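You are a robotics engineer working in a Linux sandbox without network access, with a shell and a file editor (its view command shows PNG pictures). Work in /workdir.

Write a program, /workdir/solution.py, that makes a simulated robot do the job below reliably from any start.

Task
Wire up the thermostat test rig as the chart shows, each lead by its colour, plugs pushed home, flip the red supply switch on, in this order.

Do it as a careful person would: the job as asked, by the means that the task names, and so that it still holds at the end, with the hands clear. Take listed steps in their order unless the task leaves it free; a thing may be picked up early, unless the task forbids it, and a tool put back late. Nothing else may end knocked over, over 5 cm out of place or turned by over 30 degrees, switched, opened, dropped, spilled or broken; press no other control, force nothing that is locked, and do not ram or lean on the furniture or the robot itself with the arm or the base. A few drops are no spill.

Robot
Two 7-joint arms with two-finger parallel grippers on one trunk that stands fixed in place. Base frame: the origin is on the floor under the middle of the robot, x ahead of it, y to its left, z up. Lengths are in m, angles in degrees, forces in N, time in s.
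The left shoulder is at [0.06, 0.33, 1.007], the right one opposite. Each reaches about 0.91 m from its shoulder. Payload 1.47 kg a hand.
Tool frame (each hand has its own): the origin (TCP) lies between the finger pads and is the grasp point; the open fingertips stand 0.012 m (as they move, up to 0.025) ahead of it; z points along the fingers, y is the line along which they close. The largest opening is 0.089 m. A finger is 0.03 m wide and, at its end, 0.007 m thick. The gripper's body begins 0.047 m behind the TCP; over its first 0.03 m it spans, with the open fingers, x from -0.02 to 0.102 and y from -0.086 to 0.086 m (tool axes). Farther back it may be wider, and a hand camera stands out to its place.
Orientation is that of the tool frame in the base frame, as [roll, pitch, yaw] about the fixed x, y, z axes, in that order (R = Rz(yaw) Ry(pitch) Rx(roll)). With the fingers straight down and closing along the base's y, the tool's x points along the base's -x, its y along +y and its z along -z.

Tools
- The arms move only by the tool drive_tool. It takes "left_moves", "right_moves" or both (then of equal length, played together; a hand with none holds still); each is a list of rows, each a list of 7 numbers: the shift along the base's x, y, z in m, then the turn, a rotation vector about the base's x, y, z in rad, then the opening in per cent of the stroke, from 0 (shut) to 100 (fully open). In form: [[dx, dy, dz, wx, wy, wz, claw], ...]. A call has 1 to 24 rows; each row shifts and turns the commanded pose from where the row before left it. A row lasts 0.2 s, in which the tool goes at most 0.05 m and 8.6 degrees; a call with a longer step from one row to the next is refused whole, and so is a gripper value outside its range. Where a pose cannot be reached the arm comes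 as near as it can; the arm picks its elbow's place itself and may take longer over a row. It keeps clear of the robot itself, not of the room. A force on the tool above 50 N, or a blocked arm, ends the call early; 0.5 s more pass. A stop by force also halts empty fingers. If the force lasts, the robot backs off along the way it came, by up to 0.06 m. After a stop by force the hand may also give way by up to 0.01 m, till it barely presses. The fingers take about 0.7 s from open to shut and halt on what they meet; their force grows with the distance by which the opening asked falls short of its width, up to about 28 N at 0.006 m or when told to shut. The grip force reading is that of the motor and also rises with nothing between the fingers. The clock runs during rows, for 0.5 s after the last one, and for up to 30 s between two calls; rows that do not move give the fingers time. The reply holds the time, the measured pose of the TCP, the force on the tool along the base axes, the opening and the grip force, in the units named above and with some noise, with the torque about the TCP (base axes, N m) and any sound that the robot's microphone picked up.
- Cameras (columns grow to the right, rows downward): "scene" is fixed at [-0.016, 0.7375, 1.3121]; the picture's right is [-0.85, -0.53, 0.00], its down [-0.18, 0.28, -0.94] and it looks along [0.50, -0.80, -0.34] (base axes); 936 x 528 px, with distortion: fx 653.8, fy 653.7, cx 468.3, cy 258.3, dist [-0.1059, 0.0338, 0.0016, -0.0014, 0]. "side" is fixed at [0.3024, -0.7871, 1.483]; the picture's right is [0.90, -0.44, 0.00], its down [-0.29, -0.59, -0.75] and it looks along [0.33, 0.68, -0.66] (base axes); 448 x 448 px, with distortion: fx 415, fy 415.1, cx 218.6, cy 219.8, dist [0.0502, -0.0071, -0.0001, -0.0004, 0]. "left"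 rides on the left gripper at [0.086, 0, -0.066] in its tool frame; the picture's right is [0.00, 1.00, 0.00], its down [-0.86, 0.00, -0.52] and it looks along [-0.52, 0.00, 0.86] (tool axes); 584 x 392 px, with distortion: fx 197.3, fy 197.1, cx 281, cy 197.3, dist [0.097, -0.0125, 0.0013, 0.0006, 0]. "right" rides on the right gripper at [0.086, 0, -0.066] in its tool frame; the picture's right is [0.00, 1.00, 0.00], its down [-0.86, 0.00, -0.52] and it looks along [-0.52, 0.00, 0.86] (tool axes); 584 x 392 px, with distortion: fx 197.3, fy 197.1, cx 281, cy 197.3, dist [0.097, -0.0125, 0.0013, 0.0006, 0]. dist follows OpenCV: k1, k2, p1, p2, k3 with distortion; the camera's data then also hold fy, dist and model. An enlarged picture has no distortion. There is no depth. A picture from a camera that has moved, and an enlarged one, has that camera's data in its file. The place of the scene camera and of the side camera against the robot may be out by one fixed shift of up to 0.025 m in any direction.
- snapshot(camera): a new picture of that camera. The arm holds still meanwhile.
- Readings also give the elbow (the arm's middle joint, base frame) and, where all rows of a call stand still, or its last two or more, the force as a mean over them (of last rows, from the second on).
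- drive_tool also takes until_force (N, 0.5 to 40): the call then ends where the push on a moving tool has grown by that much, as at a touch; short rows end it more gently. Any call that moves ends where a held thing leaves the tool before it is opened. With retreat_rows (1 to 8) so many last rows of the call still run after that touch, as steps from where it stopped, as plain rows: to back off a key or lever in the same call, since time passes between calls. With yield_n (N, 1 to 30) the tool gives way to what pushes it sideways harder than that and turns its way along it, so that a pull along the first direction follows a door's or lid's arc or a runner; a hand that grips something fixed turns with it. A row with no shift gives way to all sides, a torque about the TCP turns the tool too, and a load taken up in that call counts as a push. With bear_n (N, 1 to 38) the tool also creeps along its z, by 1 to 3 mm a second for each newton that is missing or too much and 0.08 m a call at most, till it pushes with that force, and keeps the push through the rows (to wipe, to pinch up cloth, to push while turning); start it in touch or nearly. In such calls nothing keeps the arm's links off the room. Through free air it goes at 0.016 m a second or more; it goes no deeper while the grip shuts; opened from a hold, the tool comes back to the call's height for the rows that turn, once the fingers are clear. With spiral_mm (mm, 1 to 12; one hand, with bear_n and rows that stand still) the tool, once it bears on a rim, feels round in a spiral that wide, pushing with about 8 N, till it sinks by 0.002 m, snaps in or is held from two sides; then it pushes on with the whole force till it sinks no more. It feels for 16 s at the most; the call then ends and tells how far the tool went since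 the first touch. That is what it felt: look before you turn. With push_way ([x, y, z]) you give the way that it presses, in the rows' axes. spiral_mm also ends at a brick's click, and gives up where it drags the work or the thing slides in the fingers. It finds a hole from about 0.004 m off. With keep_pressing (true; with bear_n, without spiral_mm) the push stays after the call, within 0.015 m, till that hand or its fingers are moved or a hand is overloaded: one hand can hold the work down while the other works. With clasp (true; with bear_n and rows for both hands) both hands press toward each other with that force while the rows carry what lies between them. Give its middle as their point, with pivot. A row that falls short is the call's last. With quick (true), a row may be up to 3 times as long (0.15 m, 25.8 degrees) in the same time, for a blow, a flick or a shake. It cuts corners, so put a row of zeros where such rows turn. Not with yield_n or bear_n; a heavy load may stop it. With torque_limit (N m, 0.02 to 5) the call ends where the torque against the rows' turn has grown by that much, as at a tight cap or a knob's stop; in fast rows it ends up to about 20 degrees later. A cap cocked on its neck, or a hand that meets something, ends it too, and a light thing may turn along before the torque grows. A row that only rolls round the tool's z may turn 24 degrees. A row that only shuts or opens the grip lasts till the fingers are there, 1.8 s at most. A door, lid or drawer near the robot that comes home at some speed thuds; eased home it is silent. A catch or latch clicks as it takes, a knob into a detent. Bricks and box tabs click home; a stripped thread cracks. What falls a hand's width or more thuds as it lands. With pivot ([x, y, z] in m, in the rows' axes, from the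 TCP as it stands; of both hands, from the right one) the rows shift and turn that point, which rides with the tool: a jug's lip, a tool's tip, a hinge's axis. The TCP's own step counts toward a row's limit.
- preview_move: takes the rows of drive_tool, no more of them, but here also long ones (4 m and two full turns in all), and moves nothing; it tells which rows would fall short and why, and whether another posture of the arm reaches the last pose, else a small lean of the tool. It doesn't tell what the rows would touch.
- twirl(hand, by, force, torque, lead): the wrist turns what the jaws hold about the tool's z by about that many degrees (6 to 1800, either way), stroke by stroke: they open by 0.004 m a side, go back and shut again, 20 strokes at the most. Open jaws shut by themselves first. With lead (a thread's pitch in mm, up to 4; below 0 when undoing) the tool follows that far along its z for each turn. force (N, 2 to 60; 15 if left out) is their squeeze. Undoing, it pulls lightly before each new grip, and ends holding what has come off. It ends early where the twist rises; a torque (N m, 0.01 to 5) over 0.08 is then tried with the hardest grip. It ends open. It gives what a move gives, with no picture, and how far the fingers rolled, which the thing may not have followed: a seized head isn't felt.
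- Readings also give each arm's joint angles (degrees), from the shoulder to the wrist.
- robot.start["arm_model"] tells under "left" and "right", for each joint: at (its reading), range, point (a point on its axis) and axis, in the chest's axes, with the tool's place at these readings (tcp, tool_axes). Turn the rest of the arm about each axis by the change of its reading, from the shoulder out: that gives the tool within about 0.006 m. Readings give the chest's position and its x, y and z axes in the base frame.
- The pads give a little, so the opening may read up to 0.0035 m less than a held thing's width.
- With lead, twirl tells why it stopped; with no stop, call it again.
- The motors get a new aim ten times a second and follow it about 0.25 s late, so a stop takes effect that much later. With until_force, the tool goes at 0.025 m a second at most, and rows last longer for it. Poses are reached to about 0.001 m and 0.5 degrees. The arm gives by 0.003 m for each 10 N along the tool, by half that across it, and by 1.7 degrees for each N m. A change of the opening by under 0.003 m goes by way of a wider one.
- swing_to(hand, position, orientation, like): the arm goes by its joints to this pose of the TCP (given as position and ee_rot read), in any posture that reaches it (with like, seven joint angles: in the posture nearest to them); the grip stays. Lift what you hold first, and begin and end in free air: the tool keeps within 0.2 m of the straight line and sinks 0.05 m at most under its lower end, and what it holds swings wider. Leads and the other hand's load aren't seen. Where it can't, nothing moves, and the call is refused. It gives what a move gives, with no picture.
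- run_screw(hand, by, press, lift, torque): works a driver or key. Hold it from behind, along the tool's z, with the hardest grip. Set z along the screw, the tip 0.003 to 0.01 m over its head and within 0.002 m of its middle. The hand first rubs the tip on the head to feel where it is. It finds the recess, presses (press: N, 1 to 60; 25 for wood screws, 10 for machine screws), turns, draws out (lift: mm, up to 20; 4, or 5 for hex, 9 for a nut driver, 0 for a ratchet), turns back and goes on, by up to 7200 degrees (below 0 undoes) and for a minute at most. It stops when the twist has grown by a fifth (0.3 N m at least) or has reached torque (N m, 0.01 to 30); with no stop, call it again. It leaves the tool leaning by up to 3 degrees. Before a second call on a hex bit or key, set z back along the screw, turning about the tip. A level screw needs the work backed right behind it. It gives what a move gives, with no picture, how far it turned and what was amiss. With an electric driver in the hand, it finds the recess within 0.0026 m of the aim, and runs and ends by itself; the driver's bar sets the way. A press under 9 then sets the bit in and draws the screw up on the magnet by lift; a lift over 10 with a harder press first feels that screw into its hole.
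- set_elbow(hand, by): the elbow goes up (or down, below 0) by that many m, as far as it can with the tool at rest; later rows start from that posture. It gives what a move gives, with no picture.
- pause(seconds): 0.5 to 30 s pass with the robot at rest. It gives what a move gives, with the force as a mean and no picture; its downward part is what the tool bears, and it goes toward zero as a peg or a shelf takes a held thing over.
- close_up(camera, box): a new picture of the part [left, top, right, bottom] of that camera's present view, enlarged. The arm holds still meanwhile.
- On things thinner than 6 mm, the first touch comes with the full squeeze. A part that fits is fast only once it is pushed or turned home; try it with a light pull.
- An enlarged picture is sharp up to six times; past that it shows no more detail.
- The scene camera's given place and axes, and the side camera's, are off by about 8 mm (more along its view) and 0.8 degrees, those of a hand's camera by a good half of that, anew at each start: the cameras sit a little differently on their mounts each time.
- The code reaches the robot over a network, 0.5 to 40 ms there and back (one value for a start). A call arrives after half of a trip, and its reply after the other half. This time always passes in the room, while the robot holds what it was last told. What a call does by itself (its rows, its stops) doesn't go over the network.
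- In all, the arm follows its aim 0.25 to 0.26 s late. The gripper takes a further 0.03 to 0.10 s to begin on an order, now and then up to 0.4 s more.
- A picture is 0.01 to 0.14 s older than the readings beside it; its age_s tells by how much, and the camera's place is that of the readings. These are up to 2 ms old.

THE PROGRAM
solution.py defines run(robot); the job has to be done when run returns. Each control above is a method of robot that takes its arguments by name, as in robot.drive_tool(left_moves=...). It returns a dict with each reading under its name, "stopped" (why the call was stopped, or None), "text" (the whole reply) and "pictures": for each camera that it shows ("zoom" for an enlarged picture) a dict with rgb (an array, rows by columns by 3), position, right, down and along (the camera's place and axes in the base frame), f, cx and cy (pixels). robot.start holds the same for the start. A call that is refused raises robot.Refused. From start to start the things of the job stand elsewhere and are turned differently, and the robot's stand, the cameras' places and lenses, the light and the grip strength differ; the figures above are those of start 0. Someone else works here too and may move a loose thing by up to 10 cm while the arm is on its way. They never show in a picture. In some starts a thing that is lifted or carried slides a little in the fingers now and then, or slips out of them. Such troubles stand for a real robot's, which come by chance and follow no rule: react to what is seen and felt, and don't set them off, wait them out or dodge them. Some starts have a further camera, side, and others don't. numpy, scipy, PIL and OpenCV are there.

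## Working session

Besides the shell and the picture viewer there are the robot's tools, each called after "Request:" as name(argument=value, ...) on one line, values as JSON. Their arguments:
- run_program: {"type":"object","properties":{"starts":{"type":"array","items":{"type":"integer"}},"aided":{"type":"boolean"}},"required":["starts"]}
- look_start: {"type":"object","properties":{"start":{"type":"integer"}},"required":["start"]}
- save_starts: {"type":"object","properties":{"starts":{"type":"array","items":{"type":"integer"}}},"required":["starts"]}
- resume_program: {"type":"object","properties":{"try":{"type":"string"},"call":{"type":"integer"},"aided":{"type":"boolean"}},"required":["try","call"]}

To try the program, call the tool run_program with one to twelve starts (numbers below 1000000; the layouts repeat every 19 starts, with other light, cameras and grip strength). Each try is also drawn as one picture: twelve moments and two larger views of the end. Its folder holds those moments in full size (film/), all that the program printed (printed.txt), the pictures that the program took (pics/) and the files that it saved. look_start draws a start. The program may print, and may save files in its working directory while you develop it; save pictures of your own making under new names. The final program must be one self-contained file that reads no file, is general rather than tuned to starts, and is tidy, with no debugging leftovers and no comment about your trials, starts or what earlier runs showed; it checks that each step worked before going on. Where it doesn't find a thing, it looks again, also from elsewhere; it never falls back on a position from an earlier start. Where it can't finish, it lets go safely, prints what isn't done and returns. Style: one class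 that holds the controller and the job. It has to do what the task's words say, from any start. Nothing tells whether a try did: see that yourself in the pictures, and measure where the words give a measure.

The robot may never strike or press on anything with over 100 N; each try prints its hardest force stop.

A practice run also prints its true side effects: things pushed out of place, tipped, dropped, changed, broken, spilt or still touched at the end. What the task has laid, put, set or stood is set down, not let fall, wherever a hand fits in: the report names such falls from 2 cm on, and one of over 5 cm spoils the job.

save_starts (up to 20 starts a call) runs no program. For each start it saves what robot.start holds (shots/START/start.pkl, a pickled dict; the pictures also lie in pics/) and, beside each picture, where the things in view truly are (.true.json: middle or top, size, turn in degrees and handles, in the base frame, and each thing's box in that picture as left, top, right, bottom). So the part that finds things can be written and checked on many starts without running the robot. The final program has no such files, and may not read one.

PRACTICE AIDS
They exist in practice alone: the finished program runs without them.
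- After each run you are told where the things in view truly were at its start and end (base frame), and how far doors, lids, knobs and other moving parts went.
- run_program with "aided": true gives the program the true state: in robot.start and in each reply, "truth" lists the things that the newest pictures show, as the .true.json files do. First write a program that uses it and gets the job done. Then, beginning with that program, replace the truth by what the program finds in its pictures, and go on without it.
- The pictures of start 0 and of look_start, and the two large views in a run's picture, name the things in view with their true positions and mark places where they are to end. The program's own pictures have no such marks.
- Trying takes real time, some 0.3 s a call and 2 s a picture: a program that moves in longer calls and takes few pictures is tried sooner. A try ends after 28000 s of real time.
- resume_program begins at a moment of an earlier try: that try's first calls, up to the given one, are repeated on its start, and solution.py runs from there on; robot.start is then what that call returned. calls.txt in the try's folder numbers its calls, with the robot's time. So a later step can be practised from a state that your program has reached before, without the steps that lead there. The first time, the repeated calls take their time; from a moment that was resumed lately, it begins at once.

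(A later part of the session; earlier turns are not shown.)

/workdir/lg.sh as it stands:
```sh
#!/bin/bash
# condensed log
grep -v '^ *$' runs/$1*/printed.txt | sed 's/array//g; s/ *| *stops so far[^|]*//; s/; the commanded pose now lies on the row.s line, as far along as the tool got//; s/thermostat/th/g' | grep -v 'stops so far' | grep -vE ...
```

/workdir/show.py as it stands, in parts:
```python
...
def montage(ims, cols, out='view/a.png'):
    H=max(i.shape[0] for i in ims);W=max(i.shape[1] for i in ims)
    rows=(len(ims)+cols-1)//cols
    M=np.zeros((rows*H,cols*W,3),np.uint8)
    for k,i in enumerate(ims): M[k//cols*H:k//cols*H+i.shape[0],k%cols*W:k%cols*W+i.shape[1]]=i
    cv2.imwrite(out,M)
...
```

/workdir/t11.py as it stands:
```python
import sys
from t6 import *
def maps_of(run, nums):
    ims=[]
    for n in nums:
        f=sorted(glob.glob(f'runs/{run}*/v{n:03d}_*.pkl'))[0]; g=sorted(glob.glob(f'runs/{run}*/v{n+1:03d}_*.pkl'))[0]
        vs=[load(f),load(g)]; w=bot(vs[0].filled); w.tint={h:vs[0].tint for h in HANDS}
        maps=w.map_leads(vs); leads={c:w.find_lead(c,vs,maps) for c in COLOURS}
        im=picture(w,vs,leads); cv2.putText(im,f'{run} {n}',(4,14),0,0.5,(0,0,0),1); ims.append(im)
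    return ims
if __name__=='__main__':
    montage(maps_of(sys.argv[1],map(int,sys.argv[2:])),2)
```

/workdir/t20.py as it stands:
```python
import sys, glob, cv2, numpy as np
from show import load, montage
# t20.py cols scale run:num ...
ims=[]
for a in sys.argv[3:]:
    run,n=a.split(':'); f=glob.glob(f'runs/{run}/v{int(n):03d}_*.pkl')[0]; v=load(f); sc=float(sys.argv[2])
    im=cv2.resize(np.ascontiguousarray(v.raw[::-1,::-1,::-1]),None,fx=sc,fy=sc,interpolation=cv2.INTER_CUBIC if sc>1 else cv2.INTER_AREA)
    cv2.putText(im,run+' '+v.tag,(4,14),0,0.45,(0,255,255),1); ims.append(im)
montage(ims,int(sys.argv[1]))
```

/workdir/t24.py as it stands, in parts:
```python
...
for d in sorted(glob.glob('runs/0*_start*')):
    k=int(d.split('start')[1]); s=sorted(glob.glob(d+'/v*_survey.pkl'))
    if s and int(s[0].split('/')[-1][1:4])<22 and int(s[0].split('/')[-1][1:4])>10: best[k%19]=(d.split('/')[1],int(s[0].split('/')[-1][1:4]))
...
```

```bash
cd /workdir; X='mouth|chart|check_hold|_seating|closed True|push |FORCE|cable shift|stops so|is home|rig \[|shed|plan|_exam|out of reach|lower'; ./lg.sh 027_start95 "$X" 175 | sed -n '/end for HEATER/,/end for ALARM/p' | sed 's/: r L.*; g L/: g L/; s/; w L.*//'; ls runs/027_start95 | grep survey | awk 'NR%2' | sed 's/_survey.pkl//' | tr '\n' ' '; grep -lE 'pop|thud' runs/027*/printed.txt
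```

```text
    end for HEATER snare 0.0 [] plug (([-149.8, -271.7]), 1.37, 1.0)
    grips 14 least hindrance 0.0
[ 276.9 s] taking the orange plug for HEATER with the right hand
  survey v040 t=326.2 try 0: g L438 (-70,-350,-84); b L432 (-26,-340,-69)
    end for FAN snare 0.0 [] plug (([ -25.5, -340.2]), 1.39, 1.0)
    grips 3 least hindrance 0.0
    draws 20 [(([ -43.2, -284.7]), 117, ([-165.6, -310. ]), 4, 0.7), (([ -48.4, -276. ]), 121, ([-165.6, -290.2]), -4, 0.7)]
[ 326.2 s] drawing the blue lead into the open with the right hand
  survey v043 t=349.1 try 1: g L426 (-70,-350,-85); b L420 (-26,-340,-70)
    end for FAN snare 0.0 [] plug (([ -25.5, -340. ]), 1.38, 1.0)
    grips 3 least hindrance 0.0
[ 349.1 s] sliding the blue plug away from the rig with the right hand
  survey v047 t=380.1 try 2: g L444 (-69,-351,-84); b L444 (-47,-342,-71)
    end for FAN snare 0.0 [] plug (([ -46.9, -342.1]), 1.37, 1.0)
    grips 11 least hindrance 0.43
[ 380.1 s] taking the blue plug for FAN with the right hand
[ 397.8 s] something lies under the fingers
    closed False width 0.0176 off [-1.6 -0.8 10.1] [-0.  -0.  -0.1] F [-0.1, -0.3, 0.1] grip 0.0
  survey v052 t=408.6 try 3: g L438 (-70,-351,-84); b L438 (-46,-343,-71)
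    end for FAN snare 0.0 [] plug (([ -46.4, -343.1]), 1.36, 0.95)
    grips 11 least hindrance 0.41
    draws 16 [(([ -80.8, -242. ]), 109, ([-201.9, -230.7]), -3, 8.5), (([ -57.6, -298. ]), 107, ([-147.5, -310. ]), 10, 8.9)]
[ 408.6 s] drawing the blue lead into the open with the right hand
  survey v056 t=453.0 try 4: g L444 (-160,-331,-59); b L438 (-150,-323,-59)
    end for FAN snare 0.0 [] plug (([-149.7, -322.7]), 1.4, 1.0)
    grips 14 least hindrance 3.8
[ 453.0 s] taking the blue plug for FAN with the right hand
[ 468.8 s] something lies under the fingers
    closed False width 0.0174 off [0.3 0.5 6. ] [-0.2  0.  -0.1] F [-0.2, -0.4, 0.4] grip 0.1
  survey v060 t=473.6 try 5: g L432 (-160,-331,-64); b L426 (-150,-323,-60)
    end for FAN snare 0.0 [] plug (([-149.8, -322.7]), 1.39, 1.0)
    grips 14 least hindrance 2.98
    draws 23 [(([-205.3, -207.2]), 89, ([ -75., -191.]), -37, 9.1), (([-204.7, -217.2]), 98, ([ -75. , -171.2]), -41, 9.2)]
[ 479.9 s] drawing the blue lead into the open with the right hand
  survey v064 t=521.1 try 6: g L444 (-154,-286,-136); b L444 (-134,-291,-125)
    end for FAN snare 0.0 [] plug (([-133.7, -291.1]), 1.33, 0.87)
    grips 14 least hindrance 0.67
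[ 521.1 s] taking the blue plug for FAN with the right hand
[ 538.5 s] something lies under the fingers
    closed False width 0.0179 off [-0.7 -1.1  6.5] [-0.2  0.   0. ] F [0.1, -0.3, 0.6] grip 0.1
  survey v069 t=548.2 try 7: g L438 (-154,-287,-133); b L438 (-134,-291,-120)
    end for FAN snare 0.0 [] plug (([-133.6, -291.3]), 1.35, 0.9)
    grips 14 least hindrance 0.87
    draws 17 [(([-103.2, -249.4]), 64, ([-183.8, -191. ]), 21, 10.4), (([ -99.4, -240. ]), 69, ([-183.8, -191. ]), 19, 10.6)]
[ 548.2 s] drawing the blue lead into the open with the right hand
  survey v073 t=589.2 try 0: g L438 (-151,-296,-122); b L438 (-185,-247,-92)
    end for ALARM snare 0.0 [] plug (([-151. , -296.4]), 1.32, 1.0)
v016 v022 v028 v034 v040 v043 v047 v051 v056 v060 v064 v068 v073 v079 v085 v089 v095 v101 v107 runs/027_start147/printed.txt
```

```bash
cd /workdir; cat > t25.py <<'E'
from t11 import *
from multiprocessing import Pool
def do(a):
    r,n=a.split(':'); return maps_of(r,[int(n)])[0]
if __name__=='__main__':
    with Pool(4) as P: montage(P.map(do,sys.argv[1:]),2)
E
python3 t25.py 027_start81:22 027_start81:40 027_start81:46 027_start81:112 027_start95:40 027_start95:47 027_start95:56 027_start95:64; ./lg.sh 027_start81 'mouth|chart|check_hold|_seating|closed True|push |FORCE|cable shift|stops so|is home|rig \[|shed|plan|_exam|out of reach|lower' 175 | sed -n '/survey v092/,$p' | sed 's/: r L.*; g L/: g L/; s/; b L.*//'
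```

```text
  survey v092 t=714.5 try 0: g L414 (-14,-318,-91)
    end for th POWER snare 0.162 [] plug (([ -84.7, -150.6]), 1.29, 0.83)
    grips 6 least hindrance 3.04
    draws 11 [(([-112.5,   53.8]), 112, ([-165.6,  265. ]), -71, 1.1), (([-108.1,   44.8]), 107, ([-165.6,  265. ]), -66, 1.2)]
[ 722.0 s] drawing the red lead into the open with the left hand
  survey v096 t=764.9 try 1: g L408 (-14,-331,-93)
    end for th POWER snare 0.0 [] plug (([-181.3,   83.6]), 1.35, 1.0)
    grips 14 least hindrance 0.0
[ 764.9 s] taking the red plug for th POWER with the right hand
  survey v102 t=814.1 try 0: g L420 (-14,-330,-92)
    end for PROBE snare 0.0 [] plug (([-210.8,  253.2]), 1.4, 0.86)
    grips 14 least hindrance 0.0
[ 814.1 s] taking the white plug for PROBE with the left hand
  survey v108 t=869.7 try 0: g L420 (-14,-330,-96)
    end for th PROBE snare 0.216 [] plug (([-217.5, -214.3]), 1.33, 0.92)
    grips 14 least hindrance 0.0
    draws 6 [(([-158.3,   16.4]), 81, ([-111.2,  205.5]), -67, 11.8), (([-156.2,   26.3]), 74, ([-111.2,  205.5]), -60, 11.9)]
[ 875.7 s] drawing the white lead into the open with the left hand
  survey v112 t=918.6 try 1: g L408 (-11,-345,-84)
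    end for th PROBE snare 0.0 [] plug (([-194.2,  -29.7]), 1.36, 0.95)
    grips 14 least hindrance 0.0
[ 918.6 s] taking the white plug for th PROBE with the right hand
  survey v118 t=970.3 try 8: g L420 (-11,-344,-85)
    end for ALARM snare 0.0 [] plug (([ -11.4, -344.1]), 1.13, 0.86)
    grips 0 least hindrance None
    draws 13 [(([ -48.2, -183.6]), 117, ([-220. ,  -91.9]), -41, 0.9), (([ -44.1, -192.8]), 112, ([-220. , -111.7]), -30, 1.0)]
[ 970.3 s] drawing the green lead into the open with the right hand
  survey v122 t=1008.9 try 9: g L426 (-59,-282,-51)
    end for ALARM snare 0.0 [] plug (([ -59.3, -282.3]), 1.36, 0.97)
    grips 14 least hindrance 0.0
[1008.9 s] taking the green plug for ALARM with the right hand
[1113.3 s] the supply is switched on
RESULT home 10 switch True tries [1, 1, 1, 1, 1, 10, 2, 2, 1, 2] pics 138
```

View /workdir/view/a.png

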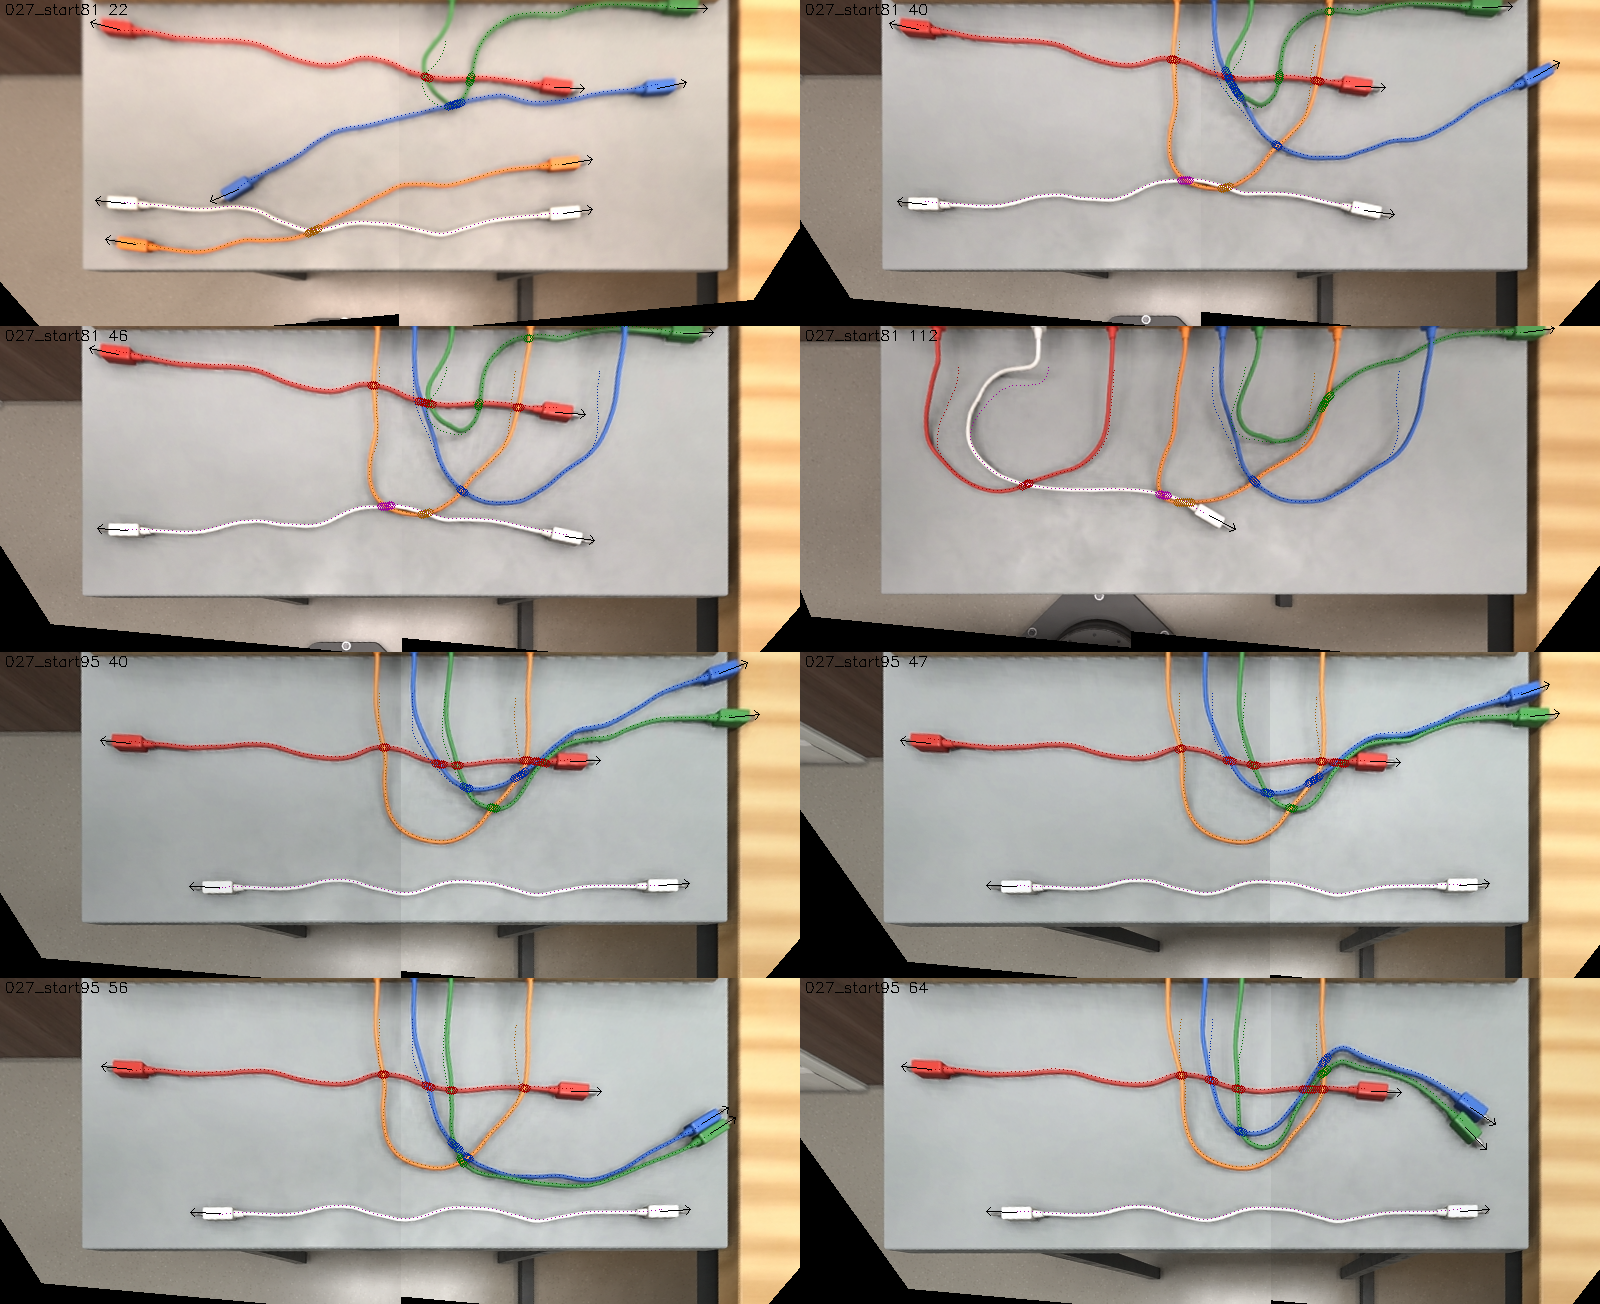

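```bash
cd /workdir; ./lg.sh 027_start81 'mouth|chart|stops so|rig \[' 200 | sed -n '/survey v046/,/survey v058/p' | sed 's/: r L.*; g L/: g L/; s/; b L.*//' | head -32;  ./lg.sh 027_start95 'mouth|chart|stops so|rig \[' 200 | sed -n '/survey v040/,/survey v047/p'; grep -B8 -A3 -E 'pop' runs/027_start147/printed.txt | cut -c1-200
```

```text
  survey v046 t=333.1 try 0: g L402 (-12,-304,-88)
    end for ALARM snare 0.0 [] plug (([ -11.9, -303.8]), 1.05, 0.93)
    grips 0 least hindrance None
    draws 4 [(([ -43.6, -107.6]), 156, ([-147.5,  -91.9]), -68, 8.7), (([ -35.1, -112.7]), 145, ([-147.5,  -91.9]), -59, 8.7)]
    plan to [ -40. -297.    0.] None
    plan to [ -82.  -298.   -39.9] None
    plan to [ -82.  -302.   -39.9] None
    plan to [ -82.  -302.   -39.9] None
[ 333.1 s] no hand reaches the green plug
[ 333.1 s] sliding the green plug away from the rig with the right hand
     v049_examine green at [ -11.5 -303.6  -40.3] shift [-0.2  0.3 -0.6] turn [-1.   1.1 -4.1] rise -2.6 sup 1.00 1.00
      >> 353.4 sweep stopped in row 12 (right hand): FORCE
  survey v050 t=364.1 try 1: g L396 (-16,-306,-95)
    end for ALARM snare 0.0 [] plug (([ -15.8, -306.4]), 1.39, 0.95)
    grips 0 least hindrance None
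[ 364.1 s] sliding the green plug away from the rig with the right hand
     v053_examine green at [ -16.  -304.2  -37.8] shift [-2.2 -0.   2.2] turn [28.5  0.   0.1] rise -0.3 sup 0.90 0.90
      >> 386.0 sweep stopped in row 10 (right hand): FORCE
  survey v054 t=396.2 try 2: g L414 (-13,-308,-105)
    end for ALARM snare 0.0 [] plug (([ -13.1, -308. ]), 1.14, 0.71)
    grips 0 least hindrance None
    draws 4 [(([ -42.8, -109.8]), 154, ([-147.5,  -91.9]), -66, 8.8), (([ -34.3, -115.2]), 144, ([-147.5,  -91.9]), -58, 8.8)]
    plan to [ -40. -297.    0.] None
    plan to [ -82.  -298.   -39.9] None
    plan to [ -82.  -302.   -39.9] None
    plan to [ -82.  -306.   -39.9] None
[ 396.2 s] no hand reaches the green plug
[ 396.2 s] sliding the green plug away from the rig with the right hand
     v057_examine green at [ -14.2 -306.6  -38.9] shift [-1.1 -1.4  1. ] turn [32.1 -2.1  8.5] rise 3.8 sup 0.93 1.00
      >> 414.8 sweep stopped in row 11 (right hand): FORCE
     v060_seating blue at [ -13.9 -220.     0. ] shift [ 1.1 -0.   0. ] turn [-2.1  0.   0.2] rise -0.0 sup 1.00 1.00
     v061_seating orange at [-14.7   0.1  -0. ] shift [ 0.3  0.1 -0. ] turn [0.4 0.1 0. ] rise -0.1 sup 1.00 1.00
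  survey v040 t=326.2 try 0: r L450 (-96,249,85) (-114,-191,-88); o L438 ; g L438 (-70,-350,-84); b L432 (-26,-340,-69); w L450 (-240,160,87) (-238,-280,-86)
    end for FAN snare 0.0 [] plug (([ -25.5, -340.2]), 1.39, 1.0)
    grips 3 least hindrance 0.0
    draws 20 [(([ -43.2, -284.7]), 117, ([-165.6, -310. ]), 4, 0.7), (([ -48.4, -276. ]), 121, ([-165.6, -290.2]), -4, 0.7)]
[ 326.2 s] drawing the blue lead into the open with the right hand
    cable shift [0.4 0.3]
      >> 338.9 close_on stopped in row 9 (right hand): FORCE
    closed True width 0.0 off [-0.4 -0.6  3.1] [-0.   0.1  0.1] F [-0.5, 1.0, 0.4] grip 22.9
  survey v043 t=349.1 try 1: r L450 (-96,249,85) (-115,-191,-89); o L420 ; g L426 (-70,-350,-85); b L420 (-26,-340,-70); w L450 (-239,-280,-90) (-241,160,90)
    end for FAN snare 0.0 [] plug (([ -25.5, -340. ]), 1.38, 1.0)
    grips 3 least hindrance 0.0
[ 349.1 s] sliding the blue plug away from the rig with the right hand
     v046_examine blue at [ -24.  -341.3  -41.3] shift [ 1.8  0.9 -1.2] turn [ 0.5 -1.1 -1.1] rise -1.2 sup 0.93 1.00
      >> 369.6 sweep stopped in row 13 (right hand): FORCE
  survey v047 t=380.1 try 2: r L444 (-96,249,85) (-114,-191,-92); o L450 ; g L444 (-69,-351,-84); b L444 (-47,-342,-71); w L450 (-238,-280,-86) (-239,163,87)
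     v111_seating blue at [-14.1 -32.9  -0. ] shift [ 0.9  0.1 -0. ] turn [-0.2  0.   0. ] rise -0.0 sup 1.00 1.00
     v112_seating green at [-14.4 -65.4  -0. ] shift [ 0.6  0.6 -0. ] turn [ 0.6  0.1 -1.5] rise -0.1 sup 1.00 1.00
     v113_seating orange at [ -18.9 -134.7    0.1] shift [-3.9  2.3  0.1] turn [ 2.   0.1 -4.6] rise -0.2 sup 1.00 1.00
[ 957.7 s] pressing the plug in HEATER home
    closed True width 0.0125 off [ 0.4 -0.8  1.3] [ 0.2 -0.2  0.1] F [-0.2, 1.2, 0.0] grip 27.7
      >> 968.6 push stopped in row 12 (right hand): FORCE; the commanded pose now lies on the row's line, as far along as the tool got
    push False went [ 4.1 -0.1 -0.4] F [-1.7, 0.5, 2.8] w 0.0125 j [ -12.   32.   19.  105.  -18.   38. -159.]
[ 968.6 s] the plug in HEATER does not go home
      >> 971.3 replug heard: pop
[ 971.3 s] taking the plug over what is in its way
     v114_check_hold orange at [ -41.1 -137.    -0.6] shift [-0.5  0.3 -0.9] turn [-0.4  1.3  0. ] rise -1.4 sup 0.99 1.00
    mouth [array([0. , 0.1, 0.2])]
```

```bash
cd /workdir; python3 t20.py 3 0.9 027_start81:48 027_start81:49 027_start81:52 027_start81:53 027_start95:42 027_start95:46
```

```text
(no output)
```

View /workdir/view/a.png

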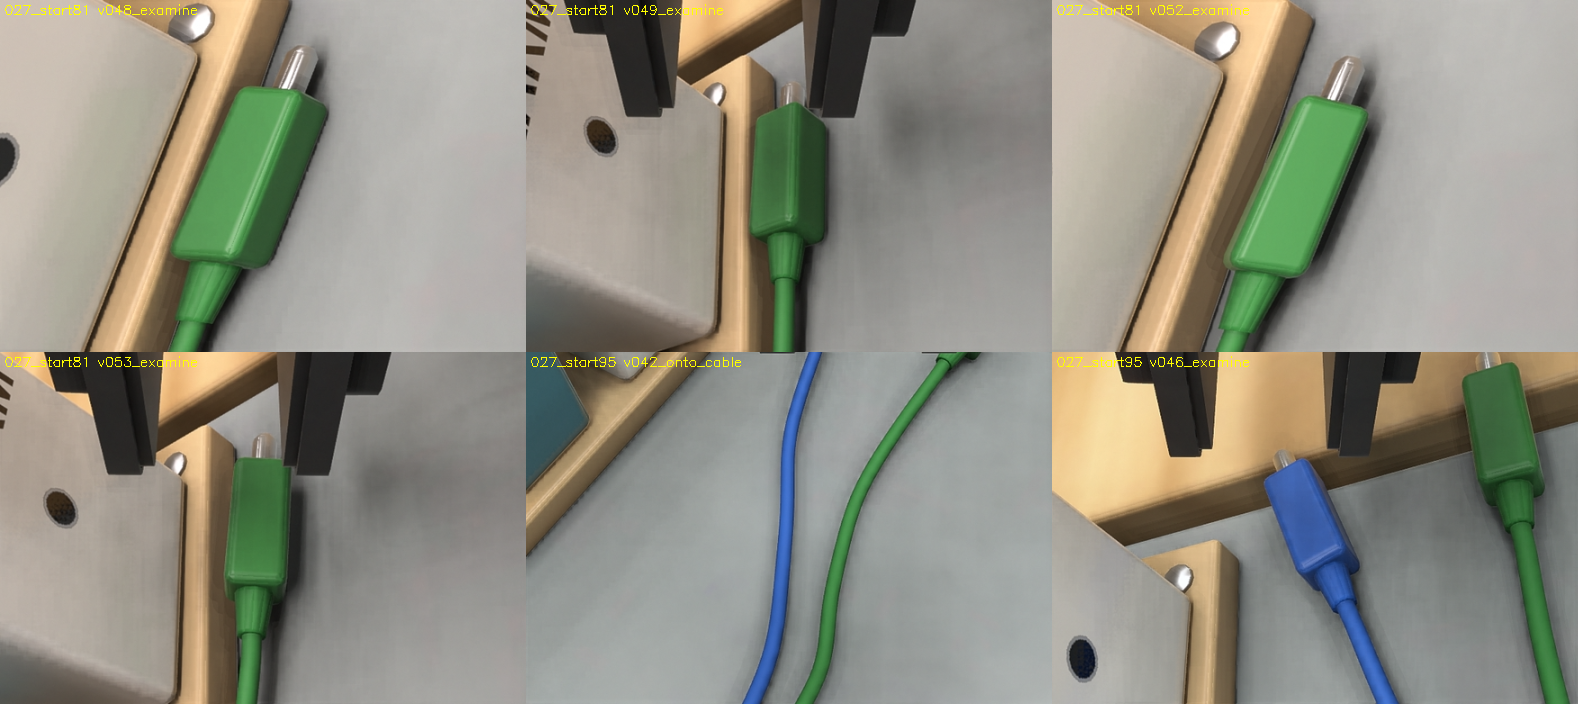

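```bash
cd /workdir; ls; wc -l core.py devtail.py solution.py; cmp core.py core_v8a.py && echo same; ls runs | tail -12
```

```text
base.py
cal.py
cal009.pkl
code1.txt
core.py
core_v1.py
core_v2.py
core_v2drift.py
core_v3.py
core_v5.py
core_v6.py
core_v7.py
core_v7a.py
core_v8a.py
devtail.py
e1.py
e2.py
e3.py
e4.py
e5.py
e6.py
e7.py
e8.py
ed.py
exp.py
lg.sh
m.py
mk.py
mont.py
pics
probe_tail.py
runs
shots
show.py
solution.py
start0
t1.py
t10.py
t11.py
t12.py
t13.py
t14.py
t18.py
t19.py
t2.py
t20.py
t21.py
t22.py
t23.py
t24.py
t25.py
t3.py
t4.py
t5.py
t6.py
t7.py
t8.py
t9.py
view
  1487 core.py
    89 devtail.py
  1576 solution.py
  3152 total
same
025_start97
026_start147
027_start100
027_start104
027_start116
027_start128
027_start147
027_start81
027_start85
027_start92
027_start95
027_start97
```

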